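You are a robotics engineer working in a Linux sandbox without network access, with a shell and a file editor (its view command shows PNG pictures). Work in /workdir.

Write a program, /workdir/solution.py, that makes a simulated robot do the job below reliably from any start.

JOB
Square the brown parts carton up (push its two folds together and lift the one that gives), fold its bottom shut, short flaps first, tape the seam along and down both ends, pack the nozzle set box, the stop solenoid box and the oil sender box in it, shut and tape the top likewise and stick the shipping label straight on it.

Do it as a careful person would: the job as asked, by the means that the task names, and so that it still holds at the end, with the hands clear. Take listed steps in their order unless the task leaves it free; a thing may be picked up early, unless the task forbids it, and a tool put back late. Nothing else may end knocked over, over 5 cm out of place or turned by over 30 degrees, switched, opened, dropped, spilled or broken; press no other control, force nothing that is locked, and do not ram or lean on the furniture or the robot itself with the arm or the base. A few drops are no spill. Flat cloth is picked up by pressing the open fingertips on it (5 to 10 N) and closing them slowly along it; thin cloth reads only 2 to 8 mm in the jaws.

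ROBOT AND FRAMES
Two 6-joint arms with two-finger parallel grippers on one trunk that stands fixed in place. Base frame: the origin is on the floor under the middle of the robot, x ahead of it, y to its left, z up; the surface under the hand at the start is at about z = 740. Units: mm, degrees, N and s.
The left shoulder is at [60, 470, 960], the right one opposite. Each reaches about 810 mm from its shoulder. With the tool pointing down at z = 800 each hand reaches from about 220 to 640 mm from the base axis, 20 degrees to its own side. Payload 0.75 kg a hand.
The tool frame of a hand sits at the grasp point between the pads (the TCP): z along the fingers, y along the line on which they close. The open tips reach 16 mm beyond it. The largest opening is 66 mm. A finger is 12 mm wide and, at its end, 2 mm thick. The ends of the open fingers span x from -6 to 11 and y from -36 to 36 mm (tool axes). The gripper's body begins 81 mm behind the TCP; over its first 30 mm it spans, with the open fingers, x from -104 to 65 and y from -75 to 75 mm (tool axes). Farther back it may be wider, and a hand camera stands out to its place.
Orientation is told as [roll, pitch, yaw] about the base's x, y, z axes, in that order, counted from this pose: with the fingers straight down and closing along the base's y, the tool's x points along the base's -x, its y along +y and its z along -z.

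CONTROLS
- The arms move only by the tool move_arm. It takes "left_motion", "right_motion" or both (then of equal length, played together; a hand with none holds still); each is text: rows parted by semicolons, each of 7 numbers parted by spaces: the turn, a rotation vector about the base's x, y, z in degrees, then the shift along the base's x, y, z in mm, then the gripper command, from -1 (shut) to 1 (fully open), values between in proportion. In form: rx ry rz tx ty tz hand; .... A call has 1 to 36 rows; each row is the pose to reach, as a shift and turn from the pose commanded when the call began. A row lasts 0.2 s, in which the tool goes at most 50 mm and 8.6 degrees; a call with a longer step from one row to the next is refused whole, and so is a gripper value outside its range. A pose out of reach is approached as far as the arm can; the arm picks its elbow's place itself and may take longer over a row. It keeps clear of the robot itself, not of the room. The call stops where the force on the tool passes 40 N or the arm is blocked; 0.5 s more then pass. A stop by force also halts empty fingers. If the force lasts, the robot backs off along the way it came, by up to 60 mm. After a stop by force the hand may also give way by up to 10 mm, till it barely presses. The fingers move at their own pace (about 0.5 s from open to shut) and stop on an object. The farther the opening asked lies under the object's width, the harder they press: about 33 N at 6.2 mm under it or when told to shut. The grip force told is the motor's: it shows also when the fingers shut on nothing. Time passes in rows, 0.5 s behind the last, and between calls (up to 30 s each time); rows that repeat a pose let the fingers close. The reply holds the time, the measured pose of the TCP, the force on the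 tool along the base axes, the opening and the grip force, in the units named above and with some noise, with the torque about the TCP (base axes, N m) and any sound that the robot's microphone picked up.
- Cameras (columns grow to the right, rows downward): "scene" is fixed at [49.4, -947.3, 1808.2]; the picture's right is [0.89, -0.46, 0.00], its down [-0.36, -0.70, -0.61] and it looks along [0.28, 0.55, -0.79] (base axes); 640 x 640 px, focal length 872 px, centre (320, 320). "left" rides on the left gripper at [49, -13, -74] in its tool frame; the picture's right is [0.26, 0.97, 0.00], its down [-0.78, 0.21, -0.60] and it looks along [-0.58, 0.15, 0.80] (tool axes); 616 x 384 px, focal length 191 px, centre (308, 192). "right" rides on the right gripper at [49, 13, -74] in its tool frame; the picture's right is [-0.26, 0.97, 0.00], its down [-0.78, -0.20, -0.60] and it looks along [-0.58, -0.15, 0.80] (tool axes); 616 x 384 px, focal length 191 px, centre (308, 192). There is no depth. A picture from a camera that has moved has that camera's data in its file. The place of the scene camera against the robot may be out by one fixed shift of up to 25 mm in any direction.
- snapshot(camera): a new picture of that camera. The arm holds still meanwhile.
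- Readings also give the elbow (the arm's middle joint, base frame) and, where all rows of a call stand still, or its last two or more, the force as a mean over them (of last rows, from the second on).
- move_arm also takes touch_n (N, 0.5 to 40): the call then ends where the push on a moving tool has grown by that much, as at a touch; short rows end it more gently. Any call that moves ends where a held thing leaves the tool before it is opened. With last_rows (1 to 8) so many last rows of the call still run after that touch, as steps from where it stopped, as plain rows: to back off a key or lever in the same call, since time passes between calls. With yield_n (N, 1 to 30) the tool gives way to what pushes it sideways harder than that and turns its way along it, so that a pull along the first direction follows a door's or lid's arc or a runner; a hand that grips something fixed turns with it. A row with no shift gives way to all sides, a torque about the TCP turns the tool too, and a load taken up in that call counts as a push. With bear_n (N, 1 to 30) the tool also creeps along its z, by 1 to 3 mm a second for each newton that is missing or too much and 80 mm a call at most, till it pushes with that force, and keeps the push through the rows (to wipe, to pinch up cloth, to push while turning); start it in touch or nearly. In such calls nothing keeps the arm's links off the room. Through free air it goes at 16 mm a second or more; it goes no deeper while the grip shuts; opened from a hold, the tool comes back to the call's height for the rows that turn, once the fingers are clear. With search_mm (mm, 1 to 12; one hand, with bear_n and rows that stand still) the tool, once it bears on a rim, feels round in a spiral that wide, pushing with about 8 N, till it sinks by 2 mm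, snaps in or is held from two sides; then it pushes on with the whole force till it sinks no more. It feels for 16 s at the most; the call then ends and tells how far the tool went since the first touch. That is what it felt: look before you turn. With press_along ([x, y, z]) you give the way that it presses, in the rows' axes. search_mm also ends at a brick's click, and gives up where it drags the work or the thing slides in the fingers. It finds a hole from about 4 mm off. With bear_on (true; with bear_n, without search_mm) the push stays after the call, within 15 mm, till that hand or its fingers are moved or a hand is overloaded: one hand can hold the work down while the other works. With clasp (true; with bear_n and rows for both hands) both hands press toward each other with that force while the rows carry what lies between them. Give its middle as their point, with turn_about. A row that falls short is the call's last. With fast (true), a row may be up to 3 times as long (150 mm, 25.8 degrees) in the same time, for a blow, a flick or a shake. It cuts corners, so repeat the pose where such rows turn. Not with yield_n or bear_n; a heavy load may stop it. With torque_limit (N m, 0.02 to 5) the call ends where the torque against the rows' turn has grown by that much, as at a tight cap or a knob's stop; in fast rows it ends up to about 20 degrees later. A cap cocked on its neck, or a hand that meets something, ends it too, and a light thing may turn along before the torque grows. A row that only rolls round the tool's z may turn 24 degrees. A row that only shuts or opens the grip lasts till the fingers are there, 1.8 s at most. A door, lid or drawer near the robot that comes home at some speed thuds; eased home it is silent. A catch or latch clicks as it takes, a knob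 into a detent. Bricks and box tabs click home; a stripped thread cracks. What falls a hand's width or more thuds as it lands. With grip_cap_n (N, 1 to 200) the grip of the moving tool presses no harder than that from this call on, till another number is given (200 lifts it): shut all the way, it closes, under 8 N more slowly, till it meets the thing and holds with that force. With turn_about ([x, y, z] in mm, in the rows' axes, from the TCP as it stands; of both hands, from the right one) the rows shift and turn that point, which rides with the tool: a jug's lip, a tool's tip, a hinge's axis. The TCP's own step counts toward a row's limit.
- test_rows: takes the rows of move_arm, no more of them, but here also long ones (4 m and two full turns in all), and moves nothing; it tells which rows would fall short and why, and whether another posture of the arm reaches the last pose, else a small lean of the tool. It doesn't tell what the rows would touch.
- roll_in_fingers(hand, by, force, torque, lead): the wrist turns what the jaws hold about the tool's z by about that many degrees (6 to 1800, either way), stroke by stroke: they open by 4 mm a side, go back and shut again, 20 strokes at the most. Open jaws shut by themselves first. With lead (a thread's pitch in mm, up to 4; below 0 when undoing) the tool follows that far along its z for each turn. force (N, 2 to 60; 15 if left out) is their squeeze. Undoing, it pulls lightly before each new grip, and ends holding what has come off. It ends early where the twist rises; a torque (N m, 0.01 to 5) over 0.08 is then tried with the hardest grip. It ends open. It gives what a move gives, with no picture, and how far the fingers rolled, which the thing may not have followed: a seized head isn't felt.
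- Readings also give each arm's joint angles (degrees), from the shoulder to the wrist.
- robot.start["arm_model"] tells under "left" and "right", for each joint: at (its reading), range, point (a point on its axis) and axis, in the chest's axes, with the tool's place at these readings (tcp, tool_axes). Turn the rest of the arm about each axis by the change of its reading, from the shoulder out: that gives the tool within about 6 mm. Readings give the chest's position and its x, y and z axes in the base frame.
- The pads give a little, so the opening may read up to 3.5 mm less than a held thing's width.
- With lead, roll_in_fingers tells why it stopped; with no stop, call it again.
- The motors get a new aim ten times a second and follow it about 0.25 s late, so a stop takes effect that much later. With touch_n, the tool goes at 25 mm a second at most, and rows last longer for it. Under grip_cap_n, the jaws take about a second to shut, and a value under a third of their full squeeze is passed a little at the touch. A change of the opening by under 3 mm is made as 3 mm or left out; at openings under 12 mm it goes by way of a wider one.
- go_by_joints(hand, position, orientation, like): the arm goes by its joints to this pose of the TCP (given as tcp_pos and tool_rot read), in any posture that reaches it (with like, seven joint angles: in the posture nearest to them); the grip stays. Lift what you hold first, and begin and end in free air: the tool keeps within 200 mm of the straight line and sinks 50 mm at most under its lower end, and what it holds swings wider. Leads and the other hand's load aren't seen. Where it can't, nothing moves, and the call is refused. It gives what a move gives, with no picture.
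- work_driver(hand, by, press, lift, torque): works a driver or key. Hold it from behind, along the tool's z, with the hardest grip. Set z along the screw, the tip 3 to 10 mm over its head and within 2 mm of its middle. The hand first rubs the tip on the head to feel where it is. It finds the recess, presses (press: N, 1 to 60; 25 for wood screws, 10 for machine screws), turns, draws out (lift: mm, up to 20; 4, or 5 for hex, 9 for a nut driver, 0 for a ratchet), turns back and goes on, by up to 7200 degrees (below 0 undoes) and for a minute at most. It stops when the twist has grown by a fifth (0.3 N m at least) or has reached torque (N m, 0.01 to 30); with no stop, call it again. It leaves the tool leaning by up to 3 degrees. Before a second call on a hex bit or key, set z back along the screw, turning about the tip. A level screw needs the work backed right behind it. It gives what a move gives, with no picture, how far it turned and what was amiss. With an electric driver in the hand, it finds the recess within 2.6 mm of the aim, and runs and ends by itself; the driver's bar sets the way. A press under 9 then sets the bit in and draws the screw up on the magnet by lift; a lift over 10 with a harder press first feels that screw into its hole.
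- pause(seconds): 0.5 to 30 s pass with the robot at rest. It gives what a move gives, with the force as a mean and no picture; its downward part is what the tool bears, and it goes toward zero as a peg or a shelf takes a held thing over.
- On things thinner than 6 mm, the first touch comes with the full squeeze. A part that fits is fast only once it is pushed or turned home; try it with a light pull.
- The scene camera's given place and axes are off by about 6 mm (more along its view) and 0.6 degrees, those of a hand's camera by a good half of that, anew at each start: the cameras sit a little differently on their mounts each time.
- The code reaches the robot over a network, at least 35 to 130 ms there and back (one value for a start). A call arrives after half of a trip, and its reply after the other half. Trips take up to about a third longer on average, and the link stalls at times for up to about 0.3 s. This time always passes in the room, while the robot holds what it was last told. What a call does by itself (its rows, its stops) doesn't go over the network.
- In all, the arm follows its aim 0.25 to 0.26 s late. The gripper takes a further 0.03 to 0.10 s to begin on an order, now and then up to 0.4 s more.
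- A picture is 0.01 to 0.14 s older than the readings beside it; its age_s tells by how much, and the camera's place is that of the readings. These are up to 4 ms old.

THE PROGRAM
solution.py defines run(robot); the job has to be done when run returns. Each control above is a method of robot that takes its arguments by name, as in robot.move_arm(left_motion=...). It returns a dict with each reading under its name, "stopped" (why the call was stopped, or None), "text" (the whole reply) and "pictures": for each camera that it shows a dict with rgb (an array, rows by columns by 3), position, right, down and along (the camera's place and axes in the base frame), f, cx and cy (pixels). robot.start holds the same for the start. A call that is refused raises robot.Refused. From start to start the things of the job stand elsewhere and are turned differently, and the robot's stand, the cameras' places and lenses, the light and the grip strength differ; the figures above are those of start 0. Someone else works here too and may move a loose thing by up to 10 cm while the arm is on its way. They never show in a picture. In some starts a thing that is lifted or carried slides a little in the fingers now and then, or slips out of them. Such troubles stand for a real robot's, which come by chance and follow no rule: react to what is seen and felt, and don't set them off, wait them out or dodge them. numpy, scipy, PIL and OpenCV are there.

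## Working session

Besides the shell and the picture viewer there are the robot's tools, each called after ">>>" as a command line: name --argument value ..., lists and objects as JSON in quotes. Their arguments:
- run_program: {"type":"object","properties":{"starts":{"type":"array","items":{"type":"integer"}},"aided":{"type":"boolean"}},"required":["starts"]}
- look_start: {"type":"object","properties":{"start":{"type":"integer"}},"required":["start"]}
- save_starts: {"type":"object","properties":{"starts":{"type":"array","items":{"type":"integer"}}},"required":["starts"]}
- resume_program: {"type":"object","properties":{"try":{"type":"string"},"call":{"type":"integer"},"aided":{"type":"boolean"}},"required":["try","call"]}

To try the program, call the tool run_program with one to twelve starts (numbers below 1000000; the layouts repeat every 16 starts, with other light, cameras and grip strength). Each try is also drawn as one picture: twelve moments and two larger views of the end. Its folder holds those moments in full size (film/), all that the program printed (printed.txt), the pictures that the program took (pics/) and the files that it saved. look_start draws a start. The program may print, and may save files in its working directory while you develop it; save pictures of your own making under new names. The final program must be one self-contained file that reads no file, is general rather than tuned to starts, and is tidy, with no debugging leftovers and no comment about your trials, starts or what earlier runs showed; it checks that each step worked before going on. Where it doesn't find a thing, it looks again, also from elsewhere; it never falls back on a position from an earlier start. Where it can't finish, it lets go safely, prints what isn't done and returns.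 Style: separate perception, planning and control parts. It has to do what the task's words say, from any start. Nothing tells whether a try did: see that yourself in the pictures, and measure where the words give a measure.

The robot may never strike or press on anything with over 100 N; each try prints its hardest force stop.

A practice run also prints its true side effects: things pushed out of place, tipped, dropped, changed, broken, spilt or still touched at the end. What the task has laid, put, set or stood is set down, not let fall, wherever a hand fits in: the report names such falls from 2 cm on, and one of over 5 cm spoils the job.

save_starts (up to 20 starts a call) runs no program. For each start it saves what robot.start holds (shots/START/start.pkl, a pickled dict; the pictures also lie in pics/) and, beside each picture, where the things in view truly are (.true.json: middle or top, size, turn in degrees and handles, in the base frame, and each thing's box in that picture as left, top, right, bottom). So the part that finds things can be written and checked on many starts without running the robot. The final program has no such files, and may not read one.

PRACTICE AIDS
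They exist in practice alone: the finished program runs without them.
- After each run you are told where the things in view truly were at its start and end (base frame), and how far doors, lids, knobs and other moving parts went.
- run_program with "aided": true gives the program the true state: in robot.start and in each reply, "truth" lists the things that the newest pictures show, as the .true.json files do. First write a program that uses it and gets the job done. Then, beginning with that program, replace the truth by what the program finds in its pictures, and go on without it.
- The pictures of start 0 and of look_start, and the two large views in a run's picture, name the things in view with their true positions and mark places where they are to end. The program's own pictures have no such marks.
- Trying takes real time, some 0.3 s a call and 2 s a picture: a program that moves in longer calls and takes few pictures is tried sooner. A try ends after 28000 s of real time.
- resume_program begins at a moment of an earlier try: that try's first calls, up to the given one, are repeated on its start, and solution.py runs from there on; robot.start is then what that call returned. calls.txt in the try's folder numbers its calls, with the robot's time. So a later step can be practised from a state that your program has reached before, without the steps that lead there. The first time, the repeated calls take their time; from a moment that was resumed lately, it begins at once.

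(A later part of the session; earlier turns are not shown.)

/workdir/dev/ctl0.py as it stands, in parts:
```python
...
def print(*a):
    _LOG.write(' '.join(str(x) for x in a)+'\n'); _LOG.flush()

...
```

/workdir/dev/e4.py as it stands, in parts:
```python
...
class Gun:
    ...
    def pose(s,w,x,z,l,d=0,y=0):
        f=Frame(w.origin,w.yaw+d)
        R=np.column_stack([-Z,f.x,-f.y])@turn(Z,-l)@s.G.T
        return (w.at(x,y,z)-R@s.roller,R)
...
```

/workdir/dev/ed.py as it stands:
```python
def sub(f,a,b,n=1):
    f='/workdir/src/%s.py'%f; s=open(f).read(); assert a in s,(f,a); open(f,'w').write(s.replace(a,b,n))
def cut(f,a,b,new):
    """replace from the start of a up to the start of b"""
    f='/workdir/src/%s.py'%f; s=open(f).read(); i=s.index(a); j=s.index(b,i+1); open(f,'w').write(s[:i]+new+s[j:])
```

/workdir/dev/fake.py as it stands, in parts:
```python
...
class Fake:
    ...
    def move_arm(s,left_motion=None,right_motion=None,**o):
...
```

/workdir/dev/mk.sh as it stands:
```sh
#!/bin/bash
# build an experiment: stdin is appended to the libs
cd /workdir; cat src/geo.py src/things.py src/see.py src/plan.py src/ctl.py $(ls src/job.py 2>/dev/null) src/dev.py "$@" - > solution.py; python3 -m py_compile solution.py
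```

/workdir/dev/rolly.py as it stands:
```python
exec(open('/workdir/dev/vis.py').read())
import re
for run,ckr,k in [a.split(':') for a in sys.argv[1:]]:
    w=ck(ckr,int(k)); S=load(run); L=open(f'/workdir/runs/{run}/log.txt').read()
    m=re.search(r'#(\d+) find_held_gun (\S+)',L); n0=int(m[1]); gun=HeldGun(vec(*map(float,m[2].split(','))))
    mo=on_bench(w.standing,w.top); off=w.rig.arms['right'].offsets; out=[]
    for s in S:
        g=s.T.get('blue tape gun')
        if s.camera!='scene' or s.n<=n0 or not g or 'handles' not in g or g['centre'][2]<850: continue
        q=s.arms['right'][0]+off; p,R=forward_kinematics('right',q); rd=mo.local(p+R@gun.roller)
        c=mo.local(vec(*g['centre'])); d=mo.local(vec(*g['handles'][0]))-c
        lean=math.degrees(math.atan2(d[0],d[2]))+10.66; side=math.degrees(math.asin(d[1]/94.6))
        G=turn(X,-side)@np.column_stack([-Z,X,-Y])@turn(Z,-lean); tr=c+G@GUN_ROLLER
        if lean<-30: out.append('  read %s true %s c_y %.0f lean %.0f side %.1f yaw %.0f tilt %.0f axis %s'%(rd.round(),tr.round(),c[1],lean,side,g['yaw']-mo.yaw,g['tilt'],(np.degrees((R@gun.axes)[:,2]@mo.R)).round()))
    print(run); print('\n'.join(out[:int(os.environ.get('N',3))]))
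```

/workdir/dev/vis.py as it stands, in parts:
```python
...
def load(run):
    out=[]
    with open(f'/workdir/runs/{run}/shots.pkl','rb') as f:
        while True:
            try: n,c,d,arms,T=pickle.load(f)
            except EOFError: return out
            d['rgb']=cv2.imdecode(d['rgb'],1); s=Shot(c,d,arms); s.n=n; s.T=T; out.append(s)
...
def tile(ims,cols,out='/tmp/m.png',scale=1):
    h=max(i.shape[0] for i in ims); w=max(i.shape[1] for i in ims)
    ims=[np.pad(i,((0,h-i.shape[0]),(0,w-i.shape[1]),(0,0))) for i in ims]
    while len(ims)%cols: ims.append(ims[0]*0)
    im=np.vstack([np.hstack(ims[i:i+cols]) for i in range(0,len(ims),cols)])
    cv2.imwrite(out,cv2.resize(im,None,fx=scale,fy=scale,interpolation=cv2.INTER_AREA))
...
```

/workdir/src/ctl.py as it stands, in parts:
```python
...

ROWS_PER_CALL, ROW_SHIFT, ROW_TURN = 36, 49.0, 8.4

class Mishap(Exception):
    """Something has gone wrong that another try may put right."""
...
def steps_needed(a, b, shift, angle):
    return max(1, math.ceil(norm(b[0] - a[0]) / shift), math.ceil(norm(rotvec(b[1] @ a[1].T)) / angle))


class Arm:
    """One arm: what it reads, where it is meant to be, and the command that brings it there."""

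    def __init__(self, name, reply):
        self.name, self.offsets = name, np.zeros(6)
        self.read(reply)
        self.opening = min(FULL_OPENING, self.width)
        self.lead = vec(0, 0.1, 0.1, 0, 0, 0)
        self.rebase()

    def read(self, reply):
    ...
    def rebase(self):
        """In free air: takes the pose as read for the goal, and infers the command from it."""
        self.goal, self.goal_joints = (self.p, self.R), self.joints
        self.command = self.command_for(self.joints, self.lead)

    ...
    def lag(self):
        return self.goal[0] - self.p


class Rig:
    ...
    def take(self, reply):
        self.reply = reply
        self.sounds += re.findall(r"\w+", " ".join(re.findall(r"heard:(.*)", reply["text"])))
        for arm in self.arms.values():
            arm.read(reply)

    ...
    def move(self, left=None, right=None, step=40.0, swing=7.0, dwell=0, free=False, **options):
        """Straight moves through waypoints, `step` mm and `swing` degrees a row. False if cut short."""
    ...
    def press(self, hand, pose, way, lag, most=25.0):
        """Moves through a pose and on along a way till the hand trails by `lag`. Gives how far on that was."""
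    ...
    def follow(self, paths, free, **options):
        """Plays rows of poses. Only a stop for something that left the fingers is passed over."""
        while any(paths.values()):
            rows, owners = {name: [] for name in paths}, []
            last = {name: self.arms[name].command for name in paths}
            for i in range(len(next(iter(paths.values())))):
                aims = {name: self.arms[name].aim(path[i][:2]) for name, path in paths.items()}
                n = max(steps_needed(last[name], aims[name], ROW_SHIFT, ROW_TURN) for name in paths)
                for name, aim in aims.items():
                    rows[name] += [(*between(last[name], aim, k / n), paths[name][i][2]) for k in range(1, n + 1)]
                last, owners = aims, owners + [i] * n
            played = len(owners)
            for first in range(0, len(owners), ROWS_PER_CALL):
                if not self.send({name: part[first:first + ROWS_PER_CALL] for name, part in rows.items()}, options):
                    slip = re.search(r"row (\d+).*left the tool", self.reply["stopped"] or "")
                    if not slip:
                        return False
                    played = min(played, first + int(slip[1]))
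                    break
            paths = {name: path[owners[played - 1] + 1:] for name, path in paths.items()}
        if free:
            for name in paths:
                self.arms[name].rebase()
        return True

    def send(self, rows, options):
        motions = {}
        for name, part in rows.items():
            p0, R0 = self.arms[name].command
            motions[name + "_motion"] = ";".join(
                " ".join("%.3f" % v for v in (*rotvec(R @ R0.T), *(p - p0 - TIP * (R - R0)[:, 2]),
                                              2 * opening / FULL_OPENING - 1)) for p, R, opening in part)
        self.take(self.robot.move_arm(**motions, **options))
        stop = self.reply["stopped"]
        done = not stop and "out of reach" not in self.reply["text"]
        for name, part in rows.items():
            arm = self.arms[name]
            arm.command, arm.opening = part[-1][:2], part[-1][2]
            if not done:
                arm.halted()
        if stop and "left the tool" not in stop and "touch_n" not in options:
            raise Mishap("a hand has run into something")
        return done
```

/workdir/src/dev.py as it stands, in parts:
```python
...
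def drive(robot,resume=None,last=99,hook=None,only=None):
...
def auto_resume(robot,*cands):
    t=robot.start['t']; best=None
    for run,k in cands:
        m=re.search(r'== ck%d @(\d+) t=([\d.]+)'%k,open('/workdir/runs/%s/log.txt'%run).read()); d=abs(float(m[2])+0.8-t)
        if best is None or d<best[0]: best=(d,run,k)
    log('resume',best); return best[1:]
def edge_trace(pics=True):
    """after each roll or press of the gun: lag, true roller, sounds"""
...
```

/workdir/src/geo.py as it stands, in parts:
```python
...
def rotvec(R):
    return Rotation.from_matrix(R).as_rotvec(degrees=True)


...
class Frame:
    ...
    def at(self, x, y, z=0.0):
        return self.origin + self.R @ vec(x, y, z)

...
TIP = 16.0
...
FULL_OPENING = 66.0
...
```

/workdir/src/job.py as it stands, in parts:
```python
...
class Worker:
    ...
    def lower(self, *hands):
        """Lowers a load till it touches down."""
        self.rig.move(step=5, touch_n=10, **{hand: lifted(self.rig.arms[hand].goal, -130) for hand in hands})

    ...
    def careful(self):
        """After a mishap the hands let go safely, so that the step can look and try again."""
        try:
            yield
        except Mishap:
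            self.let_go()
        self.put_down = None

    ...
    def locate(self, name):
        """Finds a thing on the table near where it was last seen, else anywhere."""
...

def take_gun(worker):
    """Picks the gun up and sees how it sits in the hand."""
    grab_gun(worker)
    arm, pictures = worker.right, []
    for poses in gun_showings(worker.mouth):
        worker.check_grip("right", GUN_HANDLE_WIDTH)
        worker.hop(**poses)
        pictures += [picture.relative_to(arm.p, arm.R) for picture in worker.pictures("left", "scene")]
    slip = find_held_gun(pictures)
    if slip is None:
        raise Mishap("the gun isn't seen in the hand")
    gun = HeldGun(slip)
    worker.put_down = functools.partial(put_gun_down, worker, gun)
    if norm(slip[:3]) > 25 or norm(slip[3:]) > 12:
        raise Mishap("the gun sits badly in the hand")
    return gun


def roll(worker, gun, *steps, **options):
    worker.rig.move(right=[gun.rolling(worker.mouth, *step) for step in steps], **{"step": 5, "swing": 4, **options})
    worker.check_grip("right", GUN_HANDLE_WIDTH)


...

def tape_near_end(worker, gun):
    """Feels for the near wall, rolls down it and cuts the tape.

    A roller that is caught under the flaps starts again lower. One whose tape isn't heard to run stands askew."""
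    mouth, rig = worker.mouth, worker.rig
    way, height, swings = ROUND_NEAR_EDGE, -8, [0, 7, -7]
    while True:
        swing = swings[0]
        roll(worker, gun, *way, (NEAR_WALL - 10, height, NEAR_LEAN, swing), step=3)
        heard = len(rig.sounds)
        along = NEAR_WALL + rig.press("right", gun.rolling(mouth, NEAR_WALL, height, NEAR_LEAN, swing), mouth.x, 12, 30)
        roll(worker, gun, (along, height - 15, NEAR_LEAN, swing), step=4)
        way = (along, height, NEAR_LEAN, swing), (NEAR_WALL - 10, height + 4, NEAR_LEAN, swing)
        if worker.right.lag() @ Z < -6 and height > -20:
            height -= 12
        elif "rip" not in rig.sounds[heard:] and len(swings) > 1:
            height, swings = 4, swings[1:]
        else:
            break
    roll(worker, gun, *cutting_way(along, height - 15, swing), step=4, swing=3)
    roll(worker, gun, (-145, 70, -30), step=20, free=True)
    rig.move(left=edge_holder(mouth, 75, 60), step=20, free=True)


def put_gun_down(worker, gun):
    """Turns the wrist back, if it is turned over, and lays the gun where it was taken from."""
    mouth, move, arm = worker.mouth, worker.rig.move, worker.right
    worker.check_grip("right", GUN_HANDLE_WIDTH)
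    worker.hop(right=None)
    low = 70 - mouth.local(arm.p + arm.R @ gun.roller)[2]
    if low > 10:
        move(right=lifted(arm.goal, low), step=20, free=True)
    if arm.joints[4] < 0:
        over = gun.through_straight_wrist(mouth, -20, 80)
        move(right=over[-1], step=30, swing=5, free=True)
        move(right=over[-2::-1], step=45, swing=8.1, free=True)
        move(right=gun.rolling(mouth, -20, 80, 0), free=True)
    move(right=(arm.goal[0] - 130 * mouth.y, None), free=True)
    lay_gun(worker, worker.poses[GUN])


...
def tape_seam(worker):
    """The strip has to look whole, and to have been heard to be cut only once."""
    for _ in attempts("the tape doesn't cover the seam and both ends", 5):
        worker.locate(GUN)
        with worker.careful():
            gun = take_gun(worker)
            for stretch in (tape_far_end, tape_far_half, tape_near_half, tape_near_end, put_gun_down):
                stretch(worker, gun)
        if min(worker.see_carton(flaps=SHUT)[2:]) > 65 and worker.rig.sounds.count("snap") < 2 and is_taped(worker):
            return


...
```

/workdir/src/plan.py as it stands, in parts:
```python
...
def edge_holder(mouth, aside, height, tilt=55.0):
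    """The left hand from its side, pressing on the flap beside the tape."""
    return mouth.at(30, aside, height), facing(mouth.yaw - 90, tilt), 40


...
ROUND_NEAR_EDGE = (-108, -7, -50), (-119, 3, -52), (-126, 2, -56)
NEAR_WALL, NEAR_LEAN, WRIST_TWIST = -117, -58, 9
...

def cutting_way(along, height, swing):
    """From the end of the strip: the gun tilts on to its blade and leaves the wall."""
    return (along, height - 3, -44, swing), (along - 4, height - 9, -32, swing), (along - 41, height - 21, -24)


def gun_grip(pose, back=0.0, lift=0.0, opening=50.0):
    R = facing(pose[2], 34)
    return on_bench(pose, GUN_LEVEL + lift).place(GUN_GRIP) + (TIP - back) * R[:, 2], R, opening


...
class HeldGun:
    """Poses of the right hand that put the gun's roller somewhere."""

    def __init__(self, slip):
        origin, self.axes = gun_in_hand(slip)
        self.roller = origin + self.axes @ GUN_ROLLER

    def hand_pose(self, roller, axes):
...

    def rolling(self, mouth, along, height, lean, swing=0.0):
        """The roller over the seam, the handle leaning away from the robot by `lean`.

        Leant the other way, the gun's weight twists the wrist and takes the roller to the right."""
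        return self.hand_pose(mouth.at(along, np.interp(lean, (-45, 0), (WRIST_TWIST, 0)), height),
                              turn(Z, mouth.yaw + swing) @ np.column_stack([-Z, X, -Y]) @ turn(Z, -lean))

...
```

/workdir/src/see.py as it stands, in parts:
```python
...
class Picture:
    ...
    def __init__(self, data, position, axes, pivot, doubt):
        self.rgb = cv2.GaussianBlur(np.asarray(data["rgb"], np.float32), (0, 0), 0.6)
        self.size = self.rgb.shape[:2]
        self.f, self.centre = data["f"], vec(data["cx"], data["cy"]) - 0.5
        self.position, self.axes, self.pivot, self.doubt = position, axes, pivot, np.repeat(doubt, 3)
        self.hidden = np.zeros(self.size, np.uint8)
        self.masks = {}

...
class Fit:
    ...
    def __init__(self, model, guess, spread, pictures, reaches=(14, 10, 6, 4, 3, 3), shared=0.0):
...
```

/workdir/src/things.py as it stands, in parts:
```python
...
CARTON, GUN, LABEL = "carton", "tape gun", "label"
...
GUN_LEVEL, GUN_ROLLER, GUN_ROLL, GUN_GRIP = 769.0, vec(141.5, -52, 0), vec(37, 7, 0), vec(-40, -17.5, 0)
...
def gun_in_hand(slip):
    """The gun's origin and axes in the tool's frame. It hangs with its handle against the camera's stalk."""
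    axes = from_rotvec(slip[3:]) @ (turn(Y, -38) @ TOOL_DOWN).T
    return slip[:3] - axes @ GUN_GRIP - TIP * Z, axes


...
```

```bash
cd /workdir; for r in 135_start35; do cut -c1-160 runs/$r/log.txt | tail -n +14; done; N=7 python3 dev/rolly.py 135_start35:122_start35:14
```

```text
  SND#434 rip, rip, rip, rip, rip
  ROLL -92,-19 lag -3,-12 > -59,-4,10l-59 RRRRR
  SND#436 rip
  ROLL -127,-8 lag -0,-1 > -122,-17,-14l-56 R
#442 press r lag12 depth25 F10
  ROLL -92,-23 lag 10,-1 > -112,-22,-42l-50 
  ROLL -127,4 lag 0,5 > -137,-18,-24l-49 
#449 press r lag12 depth30 F10
  ROLL -87,-11 lag 9,-2 > -111,-22,-35l-47 
  ROLL -127,4 lag -1,1 > -147,-27,-21l-46 
#456 press r lag12 depth33 F9
  ROLL -84,-11 lag 7,-1 > -117,-36,-35l-45 
  SND#459 snap
  ROLL -125,-32 lag -1,5 > -129,-14,-46l-20 S
  STOP#466 None ["right hand out of reach, approached as far as the arm can: row 3 (row 3: the arm can't take that pose from this posture; short by 9.0 mm and 3
#480 sees_standing 361,-70,-18,104,85,89,118 true 367,-66,-17 b90 f90 l90 r90 w87
#491 is_taped False 
UNFINISHED the tape doesn't cover the seam and both ends
135_start35
  read [-81.   5.  -1.] true [-59.  -4.  10.] c_y -2 lean -59 side 0.9 yaw -1 tilt 89 axis [  1. -57.   0.]
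  read [-127.   -0.   -8.] true [-122.  -17.  -14.] c_y -8 lean -56 side 4.5 yaw -5 tilt 88 axis [ -0. -57.  -0.]
  read [-105.    3.  -26.] true [-112.  -22.  -42.] c_y -9 lean -50 side 5.5 yaw -6 tilt 88 axis [  1. -57.  -1.]
  read [-127.   -3.   -2.] true [-137.  -18.  -24.] c_y -20 lean -49 side -0.8 yaw -0 tilt 87 axis [  7. -57.   1.]
  read [-99.   2. -13.] true [-111.  -22.  -35.] c_y -21 lean -47 side 0.1 yaw -0 tilt 88 axis [  8. -57.  -1.]
  read [-127.   -2.    2.] true [-147.  -27.  -21.] c_y 1 lean -46 side 12.1 yaw -14 tilt 87 axis [ -7. -57.   0.]
  read [-94.   1. -14.] true [-117.  -36.  -35.] c_y -1 lean -45 side 14.7 yaw -17 tilt 88 axis [ -7. -57.  -0.]
```

```bash
cd /workdir; python3 - <<'EOF'
exec(open('/workdir/dev/ed.py').read())
sub('plan','def rolling(self, mouth, along, height, lean, swing=0.0):','def rolling(self, mouth, along, height, lean, swing=0.0, aside=0.0):')
sub('plan','mouth.at(along, np.interp(','mouth.at(along, aside + np.interp(')
cut('plan','def cutting_way','def gun_grip','''def cutting_way(along, height, skew):
    """From the end of the strip: the gun tilts on to its blade and leaves the wall."""
    return (along, height - 3, -44, *skew), (along - 4, height - 9, -32, *skew), (along - 41, height - 21, -24)


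''')
cut('job','def tape_near_end','def put_gun_down','''def tape_near_end(worker, gun):
    """Feels for the near wall, rolls down it and cuts the tape.

    A roller that is caught under the flaps starts again lower. One whose tape isn't heard to run has been knocked askew."""
    mouth, rig = worker.mouth, worker.rig
    way, height, skews = ROUND_NEAR_EDGE, -8, [(0, 0), (5, 18), (-5, -18)]
    while True:
        slant = NEAR_LEAN, *skews[0]
        roll(worker, gun, *way, (NEAR_WALL - 10, height, *slant), step=3)
        heard = len(rig.sounds)
        along = NEAR_WALL + rig.press("right", gun.rolling(mouth, NEAR_WALL, height, *slant), mouth.x, 12, 30)
        roll(worker, gun, (along, height - 15, *slant), step=4)
        way = (along, height, *slant), (NEAR_WALL - 10, height + 4, *slant)
        if worker.right.lag() @ Z < -6 and height > -20:
            height -= 12
        elif "rip" not in rig.sounds[heard:] and len(skews) > 1:
            height, skews = 6, skews[1:]
        else:
            break
    roll(worker, gun, *cutting_way(along, height - 15, skews[0]), step=4, swing=3)
    roll(worker, gun, (-145, 70, -30), step=20, free=True)
    rig.move(left=edge_holder(mouth, 75, 60), step=20, free=True)


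''')
EOF
dev/mk.sh <<'EOF'
def run(robot):
    edge_trace()
    global attempts, WRIST_TWIST
    a0=attempts; WRIST_TWIST=0
    attempts=lambda f,c=3: a0(f,1 if c==5 else c)
    drive(robot,resume=auto_resume(robot,('122_start45',5),('122_start37',5),('122_start35',14),('111_start30',5),('122_start45',14)),last=5 if robot.start['t']<600 else 14)
EOF
```

```text
(no output)
```

>>> resume_program --try "122_start35" --call 391 --aided true

```text
start 35: the program ran to its end; ended at 788 s after 80 calls; force stops 0; side effects: none; picture: runs/136_start35/film.png
truly, at the start (base frame, mm): brown parts carton middle [437.0, -37.0, 742.0], turned -67.0 degrees; nozzle set box middle [332.0, 293.0, 756.0], turned 116.0 degrees; brown parts carton inside top [396.0, -55.0, 813.0], turned -67.0 degrees; stop solenoid box middle [436.0, 280.0, 762.0], turned -118.0 degrees; oil sender box middle [577.0, 84.0, 760.0], turned 177.0 degrees; shipping label middle [570.0, 246.0, 815.0], turned -113.0 degrees; brown parts carton left bottom flap middle [349.0, -43.0, 748.0], turned to 0.0 degrees (shut 90.0, open 0.0); brown parts carton front bottom flap middle [357.0, -72.0, 742.0], turned to 0.0 degrees (shut 90.0, open 0.0); brown parts carton back bottom flap middle [413.0, -200.0, 751.0], turned to 0.0 degrees (shut 90.0, open 0.0); brown parts carton left wall middle [425.0, -10.0, 748.0], turned to 2.0 degrees (shut 90.0, open 0.0); brown parts carton back wall middle [492.0, -166.0, 751.0], turned to 178.0 degrees (shut 90.0, open 0.0); brown parts carton left top flap middle [500.0, 23.0, 748.0], turned to 0.0 degrees (shut 90.0, open 0.0); brown parts carton front top flap middle [516.0, -3.0, 742.0], turned to 0.0 degrees (shut 90.0, open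 0.0); brown parts carton back top flap middle [571.0, -131.0, 751.0], turned to 0.0 degrees (shut 90.0, open 0.0); blue tape gun middle [439.0, -383.0, 769.0], turned -1.0 degrees; label feeder middle [601.0, 233.0, 777.0], turned -113.0 degrees
truly, at the end (base frame, mm): brown parts carton middle [389.0, 2.0, 792.0], turned -20.0 degrees; shipping label middle [570.0, 246.0, 815.0], turned -113.0 degrees; brown parts carton left top flap middle [306.0, -43.0, 839.0], turned to 90.0 degrees (shut 90.0, open 0.0); brown parts carton right top flap middle [429.0, -91.0, 839.0], turned to 90.0 degrees (shut 90.0, open 0.0); brown parts carton back top flap middle [358.0, -102.0, 843.0], turned to 90.1 degrees (shut 90.0, open 0.0); brown parts carton front top flap middle [377.0, -32.0, 843.0], turned to 90.3 degrees (shut 90.0, open 0.0); brown parts carton back wall middle [346.0, -135.0, 792.0], turned to 92.7 degrees (shut 90.0, open 0.0); brown parts carton left wall middle [272.0, -33.0, 792.0], turned to 87.3 degrees (shut 90.0, open 0.0); blue tape gun middle [460.0, -386.0, 769.0], turned -7.0 degrees; brown parts carton right wall middle [463.0, -101.0, 792.0], turned to 87.3 degrees (shut 90.0, open 0.0); label feeder middle [601.0, 233.0, 777.0], turned -113.0 degrees; leaflet middle [799.0, -112.0, 873.0], turned -94.0 degrees
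truly, parts that move: brown parts carton left bottom flap turns from 90 (shut) to 0 (open) degrees: 0 at the start, 0 to 0 on the way, 0 at the end; brown parts carton front bottom flap turns from 90 (shut) to 0 (open) degrees: 0 at the start, 0 to 90 on the way, 90 at the end; brown parts carton back bottom flap turns from 90 (shut) to 0 (open) degrees: 0 at the start, 0 to 90 on the way, 90 at the end; brown parts carton left wall turns from 90 (shut) to 0 (open) degrees: 2 at the start, 2 to 87.3 on the way, 87.3 at the end; brown parts carton back wall turns from 90 (shut) to 0 (open) degrees: 178 at the start, 92.7 to 178 on the way, 92.7 at the end; brown parts carton left top flap turns from 90 (shut) to 0 (open) degrees: 0 at the start, 0 to 90 on the way, 90 at the end; brown parts carton front top flap turns from 90 (shut) to 0 (open) degrees: 0 at the start, 0 to 90.4 on the way, 90.3 at the end; brown parts carton back top flap turns from 90 (shut) to 0 (open) degrees: 0 at the start, 0 to 90.3 on the way, 90.1 at the end
```

```bash
cd /workdir; for r in 136_start35; do cut -c1-160 runs/$r/log.txt | tail -n +14; done; N=7 python3 dev/rolly.py 136_start35:122_start35:14
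```

```text
  SND#431 rip, rip, rip, rip
  ROLL -92,-19 lag -2,-11 > -58,-8,11l-60 RRRR
  ROLL -127,-8 lag -0,-2 > -123,-17,-15l-55 
#439 press r lag12 depth25 F10
  ROLL -92,-23 lag 10,-1 > -113,-18,-42l-50 
  SND#442 snap
  ROLL -127,6 lag -1,5 > -134,1,-19l-50 S
  SND#445 rip
#447 press r lag12 depth31 F11
  SND#448 rip
  ROLL -86,-9 lag 9,-2 > -111,1,-33l-47 R
  SND#450 snap
  ROLL -127,-30 lag -1,5 > -135,-13,-45l-19 S
#471 sees_standing 361,-70,-18,104,97,89,118 true 368,-66,-17 b90 f90 l90 r90 w87
UNFINISHED the tape doesn't cover the seam and both ends
136_start35
  read [-82.   5.  -2.] true [-58.  -8.  11.] c_y -5 lean -60 side 1.5 yaw -2 tilt 89 axis [  1. -57.  -1.]
  read [-127.    1.   -7.] true [-123.  -17.  -15.] c_y -8 lean -55 side 4.0 yaw -4 tilt 89 axis [ -0. -57.  -1.]
  read [-105.    5.  -25.] true [-113.  -18.  -42.] c_y -9 lean -50 side 3.6 yaw -4 tilt 89 axis [  1. -57.  -2.]
  read [-123.   17.    2.] true [-134.    1.  -19.] c_y 0 lean -50 side -0.4 yaw -0 tilt 88 axis [  5. -57.  -0.]
  read [-98.  21. -10.] true [-111.    1.  -33.] c_y -0 lean -47 side -0.6 yaw 1 tilt 89 axis [  5. -57.  -2.]
```

```bash
cd /workdir; python3 - <<'EOF'
exec(open('/workdir/dev/ed.py').read())
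sub('plan','def rolling(self, mouth, along, height, lean, swing=0.0, aside=0.0):','def rolling(self, mouth, along, height, lean, swing=0.0):')
sub('plan','mouth.at(along, aside + np.interp(','mouth.at(along, self.aside + np.interp(')
sub('plan','''    def __init__(self, slip):
        origin, self.axes = gun_in_hand(slip)
        self.roller = origin + self.axes @ GUN_ROLLER
''','''    def __init__(self, slip, aside=0.0):
        origin, self.axes = gun_in_hand(slip)
        self.roller, self.aside = origin + self.axes @ GUN_ROLLER, aside
''')
cut('plan','def cutting_way','def gun_grip','''def cutting_way(along, height):
    """From the end of the strip: the gun tilts on to its blade and leaves the wall."""
    return (along, height - 3, -44), (along - 4, height - 9, -32), (along - 41, height - 21, -24)


''')
cut('job','def tape_near_end','def put_gun_down','''def tape_near_end(worker, gun):
    """Feels for the near wall, rolls down it and cuts the tape. A roller that is caught under the flaps starts again lower."""
    mouth, rig = worker.mouth, worker.rig
    way = ROUND_NEAR_EDGE
    for height in (-8, -20):
        roll(worker, gun, *way, (NEAR_WALL - 10, height, NEAR_LEAN), step=3)
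        along = NEAR_WALL + rig.press("right", gun.rolling(mouth, NEAR_WALL, height, NEAR_LEAN), mouth.x, 12, 30)
        roll(worker, gun, (along, height - 15, NEAR_LEAN), step=4)
        if worker.right.lag() @ Z > -6:
            break
        way = (along, height, NEAR_LEAN), (NEAR_WALL - 10, height + 4, NEAR_LEAN)
    roll(worker, gun, *cutting_way(along, height - 15), step=4, swing=3)
    roll(worker, gun, (-145, 70, -30), step=20, free=True)
    rig.move(left=edge_holder(mouth, 75, 60), step=20, free=True)


''')
sub('job','def take_gun(worker):','def take_gun(worker, aside):')
sub('job','gun = HeldGun(slip)','gun = HeldGun(slip, aside)')
sub('job','''    """The strip has to look whole, and to have been heard to be cut only once."""
    for _ in attempts("the tape doesn't cover the seam and both ends", 5):
        worker.locate(GUN)
        with worker.careful():
            gun = take_gun(worker)
''','''    """The strip has to look whole, and to have been heard to be cut only once. After a bad one the gun aims aside."""
    asides = [0, 8, -8, 0, 12, -12]
    for _ in attempts("the tape doesn't cover the seam and both ends", len(asides)):
        worker.locate(GUN)
        with worker.careful():
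            gun = take_gun(worker, asides[0])
''')
sub('job','''                stretch(worker, gun)
''','''                stretch(worker, gun)
            del asides[0]
''')
EOF
grep -n "def find_gun" -B45 -A22 src/see.py; grep -n "^def \|^class " src/see.py
```

```text
293-            best = max(best, *((score(best[1] + sign * change), best[1] + sign * change) for sign in (1, -1)),
294-                       key=lambda pair: pair[0])
295-    return best[1]
296-
297-
298-def best_fit(model, guesses, spread, pictures):
299-    return max((Fit(model, guess, spread, pictures) for guess in guesses), key=lambda fit: sum(fit.matched))
300-
301-
302-def sure(fit, agreement=0.6, sigma=(4, 4, 5)):
303-    """The fitted parameters, or None unless the pictures bear them out and pin them down."""
304-    return fit.values if fit.agreement > agreement and (fit.sigma[:3] < sigma).all() else None
305-
306-
307-def spot_flat_carton(pictures, area=WORKTOP):
308-    return scan(pictures, rectangle("card", TABLE + 9, (-99, 241), (-120, 120), 30), range(-180, 0, 6), area)[0]
309-
310-
311-def find_flat_carton(pictures, area=WORKTOP):
312-    """Of the two ways in which the outline fits, the one whose slots lie on dark lines."""
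313-    def slot_brightness(pose):
314-        lines = [Frame((*pose[:2], TABLE + 9), pose[2]).at(u, side * v)
315-                 for u in range(34, 49) for side in (1, -1) for v in range(60, 112, 4)]
316-        lines = np.reshape(lines, (15, -1, 3))
317-        values = [np.where(picture.shows(lines), picture.sample(picture.value, picture.project(lines)), np.nan)
318-                  for picture in pictures]
319-        ratios = np.concatenate([value.min(axis=0) / value.max(axis=0) for value in values])
320-        return np.mean([1, *ratios[~np.isnan(ratios)]])
321-
322-    def reversed_pose(pose):
323-        return vec(*Frame((*pose[:2], 0), pose[2]).at(142, 0)[:2], wrap(pose[2] + 180))
324-
325-    pose = Fit(flat_carton, spot_flat_carton(pictures, area), (30, 30, 10), pictures).values
326-    return sure(Fit(flat_carton, min(pose, reversed_pose(pose), key=slot_brightness), (10, 10, 5), pictures))
327-
328-
329-def find_box(name, pictures, area=WORKTOP):
330-    colour, length, width, height = BOXES[name]
331-    patches = rectangle(colour, TABLE + height / 2, (-length / 2, length / 2), (-width / 2, width / 2), 25)
332-    pose, score = scan(pictures, patches, range(0, 180, 15), area)
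333-    if score < 0.3:
334-        return None
335-    return sure(best_fit(box_model(name), [pose + (0, 0, d) for d in (0, 45, 90, -45)], (30, 30, 45), pictures))
336-
337-
338:def find_gun(pictures, area=WORKTOP):
339-    patches = [("blue", GUN_LEVEL, 0.4, (-148, -28), (-28, -7)), ("blue", GUN_LEVEL + 26, 0.3, (14, 60), (-16, 30)),
340-               ("card", GUN_LEVEL + 12, 0.4, (-15, 89), (-45, 59))]
341-    pose, score = scan(pictures, patches, range(0, 360, 8), area)
342-    return sure(Fit(gun_model, pose, (30, 30, 15), pictures)) if score > 0.45 else None
343-
344-
345-def find_label(pictures, area=WORKTOP):
346-    """The label on its feeder, which faces the robot's side of the table."""
347-    patches = [("white", LABEL_LEVEL, 1.0, (-50, 50), (-31, 31))]
348-    patches += [("white", LABEL_LEVEL, -0.33, xs, ys)
349-                for xs, ys in (((-15, 88), (35, 56)), ((-15, 88), (-56, -35)), ((55, 88), (-35, 35)))]
350-    pose, score = scan(pictures, patches, range(-80, 81, 10), area)
351-    return sure(Fit(label_model(LABEL_LEVEL), pose, (15, 15, 10), pictures), 0.45) if score > 0.35 else None
352-
353-
354-def find_tube(pictures, guesses):
355-    """The opened carton that lies on the table: its pose and the angle to which it is open."""
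356-    start = search(lying_carton, guesses, (30, 30, 12, 14), pictures)
357-    return sure(Fit(lying_carton, start, (15, 15, 8, 10), pictures))
358-
359-
360-def find_standing_carton(pictures, top, guesses):
16:def chroma(rgb):
20:def pixel(values):
24:def outline(points):
29:def level_grid(xs, ys, z):
33:def blobs(mask, least=12):
40:class Picture:
128:def outline_samples(picture, parts, error, spacing=5.0):
154:def edge_offsets(picture, colour, points, normals, reach):
173:class Fit:
239:def plan_view(pictures, colour, z, area):
249:def scan(pictures, patches, yaws, area=WORKTOP):
267:def rectangle(colour, z, xs, ys, margin):
274:def around(point, reach):
278:def search(model, guesses, steps, pictures, colour="card"):
298:def best_fit(model, guesses, spread, pictures):
302:def sure(fit, agreement=0.6, sigma=(4, 4, 5)):
307:def spot_flat_carton(pictures, area=WORKTOP):
311:def find_flat_carton(pictures, area=WORKTOP):
329:def find_box(name, pictures, area=WORKTOP):
338:def find_gun(pictures, area=WORKTOP):
345:def find_label(pictures, area=WORKTOP):
354:def find_tube(pictures, guesses):
360:def find_standing_carton(pictures, top, guesses):
367:def find_tipped_carton(pictures, guess):
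371:def find_held_gun(pictures):
377:def find_held_label(pictures, place, level, tilt):
385:def find_stuck_label(pictures, place, top):
391:def tape_is_whole(pictures, mouth):
405:def shows_through(pictures, mouth, colour):
422:def find_everything(pictures):
435:class Shot:
444:def moved(mount, error):
448:class Eyes:
```

```bash
cd /workdir; cat src/{geo,things,see,plan,ctl,job}.py > solution.py; python3 -m py_compile solution.py
```

```text
(no output)
```

>>> run_program --starts '[48,49]'

```text
start 48: the program ran to its end; ended at 577 s after 354 calls; force stops 0; side effects: none; picture: runs/137_start48/film.png
truly, at the start (base frame, mm): brown parts carton middle [366.0, -256.0, 742.0], turned -79.0 degrees; nozzle set box middle [282.0, 13.0, 756.0], turned -82.0 degrees; brown parts carton inside top [322.0, -265.0, 813.0], turned -79.0 degrees; stop solenoid box middle [376.0, 9.0, 762.0], turned -95.0 degrees; oil sender box middle [370.0, 155.0, 760.0], turned -25.0 degrees; shipping label middle [541.0, 13.0, 815.0], turned -116.0 degrees; brown parts carton back wall middle [392.0, -394.0, 751.0], turned to 178.0 degrees (shut 90.0, open 0.0); brown parts carton back bottom flap middle [307.0, -410.0, 751.0], turned to 0.0 degrees (shut 90.0, open 0.0); label feeder middle [571.0, -1.0, 777.0], turned -116.0 degrees; brown parts carton back top flap middle [477.0, -378.0, 751.0], turned to 0.0 degrees (shut 90.0, open 0.0); brown parts carton front bottom flap middle [281.0, -272.0, 742.0], turned to 0.0 degrees (shut 90.0, open 0.0); brown parts carton left wall middle [360.0, -227.0, 748.0], turned to 2.0 degrees (shut 90.0, open 0.0); brown parts carton left bottom flap middle [279.0, -242.0, 748.0], turned to 0.0 degrees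 (shut 90.0, open 0.0); brown parts carton front top flap middle [451.0, -240.0, 742.0], turned to 0.0 degrees (shut 90.0, open 0.0); brown parts carton left top flap middle [441.0, -211.0, 748.0], turned to 0.0 degrees (shut 90.0, open 0.0); blue tape gun middle [451.0, -584.0, 769.0], turned -2.0 degrees
truly, at the end (base frame, mm): brown parts carton middle [352.0, 50.0, 792.0], turned -19.0 degrees; nozzle set box middle [278.0, 9.0, 763.0], turned -113.0 degrees; brown parts carton inside top [328.0, -18.0, 748.0], turned -19.0 degrees; stop solenoid box middle [487.0, 173.0, 762.0], turned -90.0 degrees; oil sender box middle [400.0, 207.0, 760.0], turned -1.0 degrees; shipping label middle [541.0, 13.0, 815.0], turned -116.0 degrees; brown parts carton front top flap middle [363.0, 79.0, 860.0], turned to -62.3 degrees (shut 90.0, open 0.0); brown parts carton back top flap middle [298.0, -117.0, 860.0], turned to -62.5 degrees (shut 90.0, open 0.0); brown parts carton left top flap middle [235.0, 15.0, 875.0], turned to 1.3 degrees (shut 90.0, open 0.0); blue tape gun middle [463.0, -587.0, 769.0], turned -3.0 degrees; brown parts carton back wall middle [309.0, -87.0, 792.0], turned to 92.0 degrees (shut 90.0, open 0.0); brown parts carton left wall middle [234.0, 15.0, 792.0], turned to 88.0 degrees (shut 90.0, open 0.0); brown parts carton right top flap middle [427.0, -53.0, 875.0], turned to 0.1 degrees (shut 90.0, open 0.0); brown parts carton front bottom flap middle [340.0, 16.0, 742.0], turned to 90.5 degrees (shut 90.0, open 0.0); brown parts carton left bottom flap middle [268.0, 4.0, 746.0], turned to 90.1 degrees (shut 90.0, open 0.0); brown parts carton right wall middle [427.0, -53.0, 792.0], turned to 88.0 degrees (shut 90.0, open 0.0)
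truly, parts that move: brown parts carton back wall turns from 90 (shut) to 0 (open) degrees: 178 at the start, 45 to 178 on the way, 92 at the end; brown parts carton back bottom flap turns from 90 (shut) to 0 (open) degrees: 0 at the start, 0 to 90.6 on the way, 90.2 at the end; brown parts carton back top flap turns from 90 (shut) to 0 (open) degrees: 0 at the start, -114.9 to 2.3 on the way, -62.5 at the end; brown parts carton front bottom flap turns from 90 (shut) to 0 (open) degrees: 0 at the start, 0 to 90.7 on the way, 90.5 at the end; brown parts carton left wall turns from 90 (shut) to 0 (open) degrees: 2 at the start, 2 to 135 on the way, 88 at the end; brown parts carton left bottom flap turns from 90 (shut) to 0 (open) degrees: 0 at the start, 0 to 172 on the way, 90.1 at the end; brown parts carton front top flap turns from 90 (shut) to 0 (open) degrees: 0 at the start, -114.2 to 2.8 on the way, -62.3 at the end; brown parts carton left top flap turns from 90 (shut) to 0 (open) degrees: 0 at the start, 0 to 1.4 on the way, 1.3 at the end
Stopped: row 1 steps farther than a row can; nothing moved. Not done: pack the stop solenoid box; pack the oil sender box; fold the top's short flaps; fold the top's long flaps; tape the top; stick the label on; put the tape gun back.

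start 49: the program ran to its end; ended at 933 s after 550 calls; force stops 0; side effects: none; picture: runs/137_start49/film.png
truly, at the start (base frame, mm): brown parts carton middle [470.0, -94.0, 742.0], turned -68.0 degrees; nozzle set box middle [361.0, 281.0, 756.0], turned -170.0 degrees; brown parts carton inside top [429.0, -111.0, 813.0], turned -68.0 degrees; stop solenoid box middle [346.0, 110.0, 762.0], turned -40.0 degrees; oil sender box middle [544.0, 86.0, 760.0], turned -159.0 degrees; shipping label middle [517.0, 198.0, 815.0], turned -91.0 degrees; brown parts carton left bottom flap middle [382.0, -97.0, 748.0], turned to 0.0 degrees (shut 90.0, open 0.0); brown parts carton front bottom flap middle [390.0, -127.0, 742.0], turned to 0.0 degrees (shut 90.0, open 0.0); brown parts carton left wall middle [459.0, -66.0, 748.0], turned to 2.0 degrees (shut 90.0, open 0.0); label feeder middle [550.0, 197.0, 777.0], turned -91.0 degrees; brown parts carton back bottom flap middle [443.0, -256.0, 751.0], turned to 0.0 degrees (shut 90.0, open 0.0); brown parts carton left top flap middle [535.0, -35.0, 748.0], turned to 0.0 degrees (shut 90.0, open 0.0); brown parts carton right bottom flap middle [458.0, -283.0, 744.0], turned to -0.0 degrees (shut 90.0, open 0.0); brown parts carton front top flap middle [550.0, -61.0, 742.0], turned to 0.0 degrees (shut 90.0, open 0.0); brown parts carton back wall middle [523.0, -223.0, 751.0], turned to 178.0 degrees (shut 90.0, open 0.0); brown parts carton right wall middle [535.0, -251.0, 744.0], turned to 2.0 degrees (shut 90.0, open 0.0)
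truly, at the end (base frame, mm): brown parts carton middle [378.0, 4.0, 792.0], turned -19.0 degrees; shipping label middle [365.0, -30.0, 845.0], turned -108.0 degrees; brown parts carton back top flap middle [347.0, -99.0, 843.0], turned to 89.8 degrees (shut 90.0, open 0.0); brown parts carton back wall middle [335.0, -133.0, 792.0], turned to 91.8 degrees (shut 90.0, open 0.0); blue tape gun middle [500.0, -514.0, 769.0], turned -18.0 degrees; brown parts carton right top flap middle [419.0, -87.0, 839.0], turned to 90.0 degrees (shut 90.0, open 0.0); label feeder middle [550.0, 197.0, 777.0], turned -91.0 degrees; brown parts carton left top flap middle [295.0, -42.0, 839.0], turned to 90.0 degrees (shut 90.0, open 0.0); brown parts carton right wall middle [453.0, -98.0, 792.0], turned to 88.2 degrees (shut 90.0, open 0.0); brown parts carton front top flap middle [367.0, -30.0, 843.0], turned to 90.3 degrees (shut 90.0, open 0.0); brown parts carton left wall middle [261.0, -31.0, 792.0], turned to 88.2 degrees (shut 90.0, open 0.0)
truly, parts that move: brown parts carton left bottom flap turns from 90 (shut) to 0 (open) degrees: 0 at the start, 0 to 172 on the way, 89.8 at the end; brown parts carton front bottom flap turns from 90 (shut) to 0 (open) degrees: 0 at the start, 0 to 90.7 on the way, 90.1 at the end; brown parts carton left wall turns from 90 (shut) to 0 (open) degrees: 2 at the start, 2 to 135 on the way, 88.2 at the end; brown parts carton back bottom flap turns from 90 (shut) to 0 (open) degrees: 0 at the start, 0 to 90.6 on the way, 90.1 at the end; brown parts carton left top flap turns from 90 (shut) to 0 (open) degrees: 0 at the start, 0 to 132.8 on the way, 90 at the end; brown parts carton right bottom flap turns from 90 (shut) to 0 (open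) degrees: -0 at the start, -0 to 172 on the way, 89.9 at the end; brown parts carton front top flap turns from 90 (shut) to 0 (open) degrees: 0 at the start, -115.9 to 90.7 on the way, 90.3 at the end; brown parts carton back wall turns from 90 (shut) to 0 (open) degrees: 178 at the start, 45 to 178 on the way, 91.8 at the end
The carton is packed, taped and labelled.
```

```bash
cd /workdir; ls runs/137_start48; tail -32 runs/137_start48/calls.txt | cut -c1-200 | tr '\n' ';'; grep -n "TIP\b" src/geo.py | head
```

```text
calls.txt
film
film.png
pics
printed.txt
solution.py
322 523.3 s snapshot;323 523.4 s snapshot;324 528.9 s move_arm;325 530.3 s move_arm;326 530.4 s snapshot;327 530.5 s snapshot;328 531.5 s move_arm;329 532.3 s move_arm;330 533.5 s move_arm;331 535.1 s move_arm;332 536.3 s move_arm;333 538.0 s move_arm;334 540.0 s move_arm;335 540.8 s move_arm;336 541.8 s move_arm;337 542.6 s move_arm;338 549.9 s move_arm;339 551.3 s move_arm;340 552.5 s move_arm;341 555.4 s move_arm;342 560.4 s move_arm;343 560.5 s snapshot;344 560.6 s snapshot;345 560.7 s snapshot;346 564.8 s move_arm;347 564.9 s snapshot;348 565.0 s snapshot;349 567.7 s move_arm;350 569.5 s move_arm;351 572.3 s move_arm;352 574.1 s move_arm;353 577.0 s move_arm;103:TIP = 16.0
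104:WRIST_TO_TIP = 199.8 + TIP
111:    return UPPER_ARM + FOREARM - norm(p - WRIST_TO_TIP * R[:, 2] - SHOULDER[hand])
118:    w = p - WRIST_TO_TIP * R[:, 2] - SHOULDER[hand]
149:    return wrist + R[:, 2] * WRIST_TO_TIP, R
```

View /workdir/runs/137_start48/film.png

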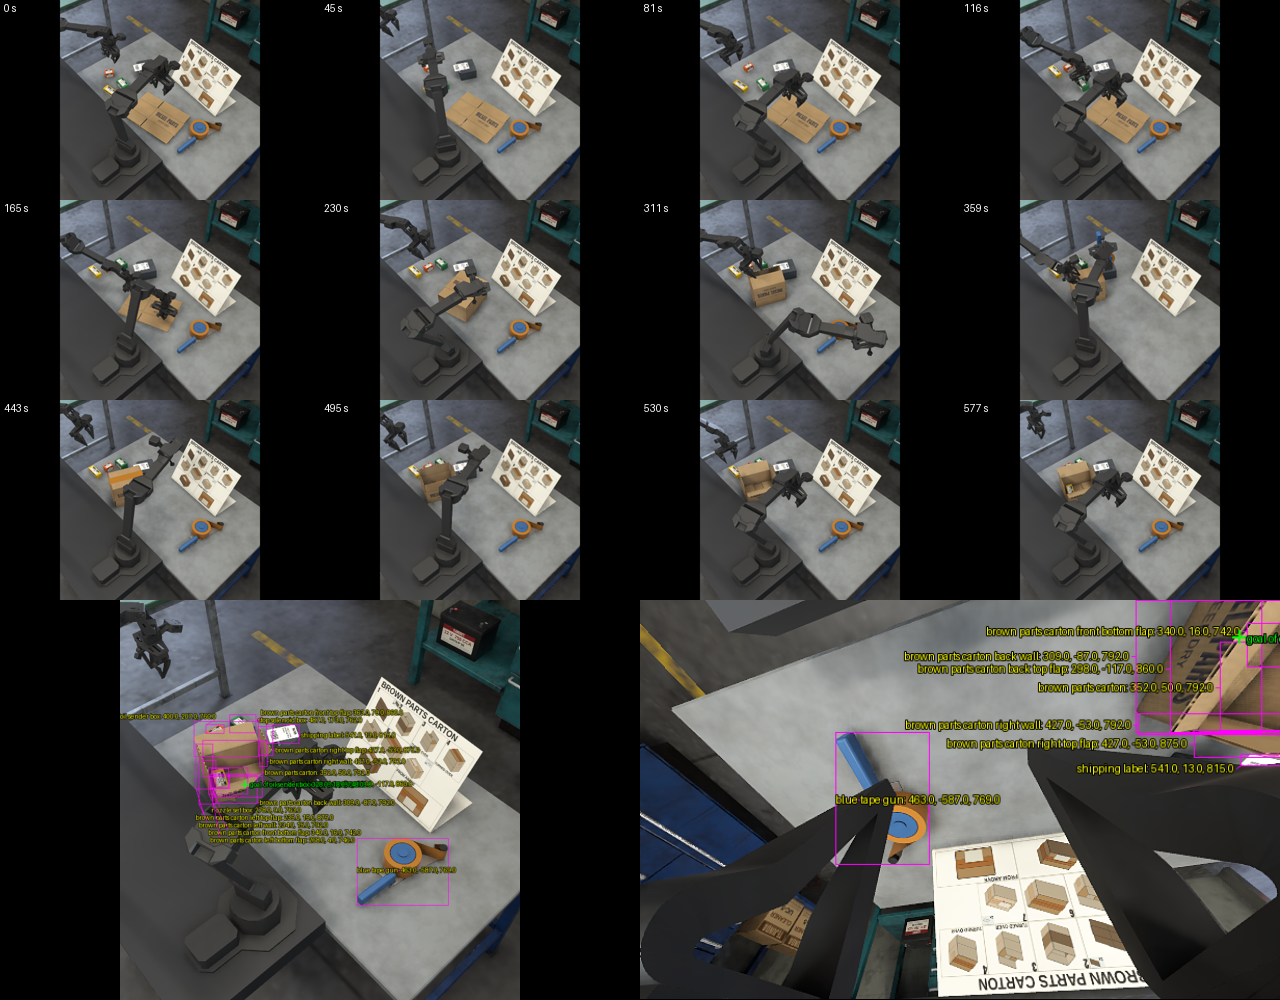

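```bash
cd /workdir; python3 - <<'EOF'
exec(open('/workdir/dev/ed.py').read())
sub('ctl','ROWS_PER_CALL, ROW_SHIFT, ROW_TURN = 36, 49.0, 8.4','ROWS_PER_CALL, ROW_SHIFT, ROW_TURN = 36, 49.0, 8.4')
sub('ctl','''class Arm:
''','''def at_tcp(pose):
    """Poses are those of the point between the fingertips; the robot's rows move its TCP."""
    return pose[0] - TIP * pose[1][:, 2], pose[1]


class Arm:
''')
sub('ctl','n = max(steps_needed(last[name], aims[name], ROW_SHIFT, ROW_TURN) for name in paths)','n = max(steps_needed(at_tcp(last[name]), at_tcp(aims[name]), ROW_SHIFT, ROW_TURN) for name in paths)')
cut('ctl','''            p0, R0 = self.arms[name].command''','''        stop = self.reply["stopped"]''','''            p0, R0 = at_tcp(self.arms[name].command)
            motions[name + "_motion"] = ";".join(
                " ".join("%.3f" % v for v in (*rotvec(R @ R0.T), *(at_tcp((p, R))[0] - p0), 2 * opening / FULL_OPENING - 1))
                for p, R, opening in part)
        try:
            self.take(self.robot.move_arm(**motions, **options))
        except self.robot.Refused as refusal:
            for name in rows:
                self.arms[name].rebase()
            raise Mishap(f"a move was refused ({refusal})")
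''')
EOF
grep -n "Refused" dev/fake.py; for r in 111_start31 122_start47; do echo $r; grep -n "left the tool\|thud\|MISHAP\|UNFIN\|== ck\(5\|14\)" runs/$r/log.txt | cut -c1-150 | tail -8; done
python3 - <<'EOF'
exec(open('/workdir/dev/vis.py').read())
ims=[]
for run in ('111_start31','122_start47'):
    S=load(run); sh=[s for s in S if 'blue tape gun' in s.T][-30:]
    print(sh[-1].n,sh[-1].T['blue tape gun'],sh[-1].T.get('leaflet'))
    ims.append([s for s in S if s.camera=='scene'][-1].data['rgb'][:,:,::-1])
tile(ims,2)
EOF
```

```text
9:    class Refused(Exception): pass
111_start31
43:  MISHAP#224 the right hand doesn't hold what it should < lay_gun:1880 check_grip:1688
44:  MISHAP#224 the right hand doesn't hold what it should < put_gun_down:2199 check_grip:1688
72:  STOP#372 stopped in row 12 (left hand): the held thing left the tool; the comma []
73:  STOP#373 stopped in row 6 (right hand): the held thing left the tool; the comma []
75:  STOP#386 stopped in row 11 (left hand): the held thing left the tool; the comma []
76:  STOP#388 stopped in row 3 (right hand): the held thing left the tool; the comma []
80:== ck14 @409 t=762.1 tape_seam
82:UNFINISHED the tape gun is nowhere to be seen
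122_start47
45:== ck5 @227 t=326.9 tape_seam
57:  STOP#277 stopped in row 10 (right hand): the held thing left the tool; the comm []
58:  SND#277 ['heard: thud']
59:  MISHAP#280 the right hand doesn't hold what it should < lay_gun:1885 check_grip:1695
60:  MISHAP#280 the right hand doesn't hold what it should < put_gun_down:2205 check_grip:1695
90:  STOP#439 stopped in row 11 (left hand): the held thing left the tool; the comma []
94:== ck14 @460 t=726.7 tape_seam
96:UNFINISHED the tape gun is nowhere to be seen
482 {'name': 'blue tape gun', 'centre': [525.0, -424.0, 767.0], 'size': [307.0, 125.0, 58.0], 'yaw': -142.0, 'tilt': 176, 'foot_top_z': [727.0, 808.0], 'handles': [[608.0, -380.0, 761.0]], 'n': 482} None
532 {'name': 'blue tape gun', 'centre': [650.0, -305.0, 767.0], 'size': [307.0, 125.0, 58.0], 'yaw': -102.0, 'tilt': 176, 'foot_top_z': [727.0, 808.0], 'handles': [[686.0, -218.0, 761.0]], 'n': 532} None
```

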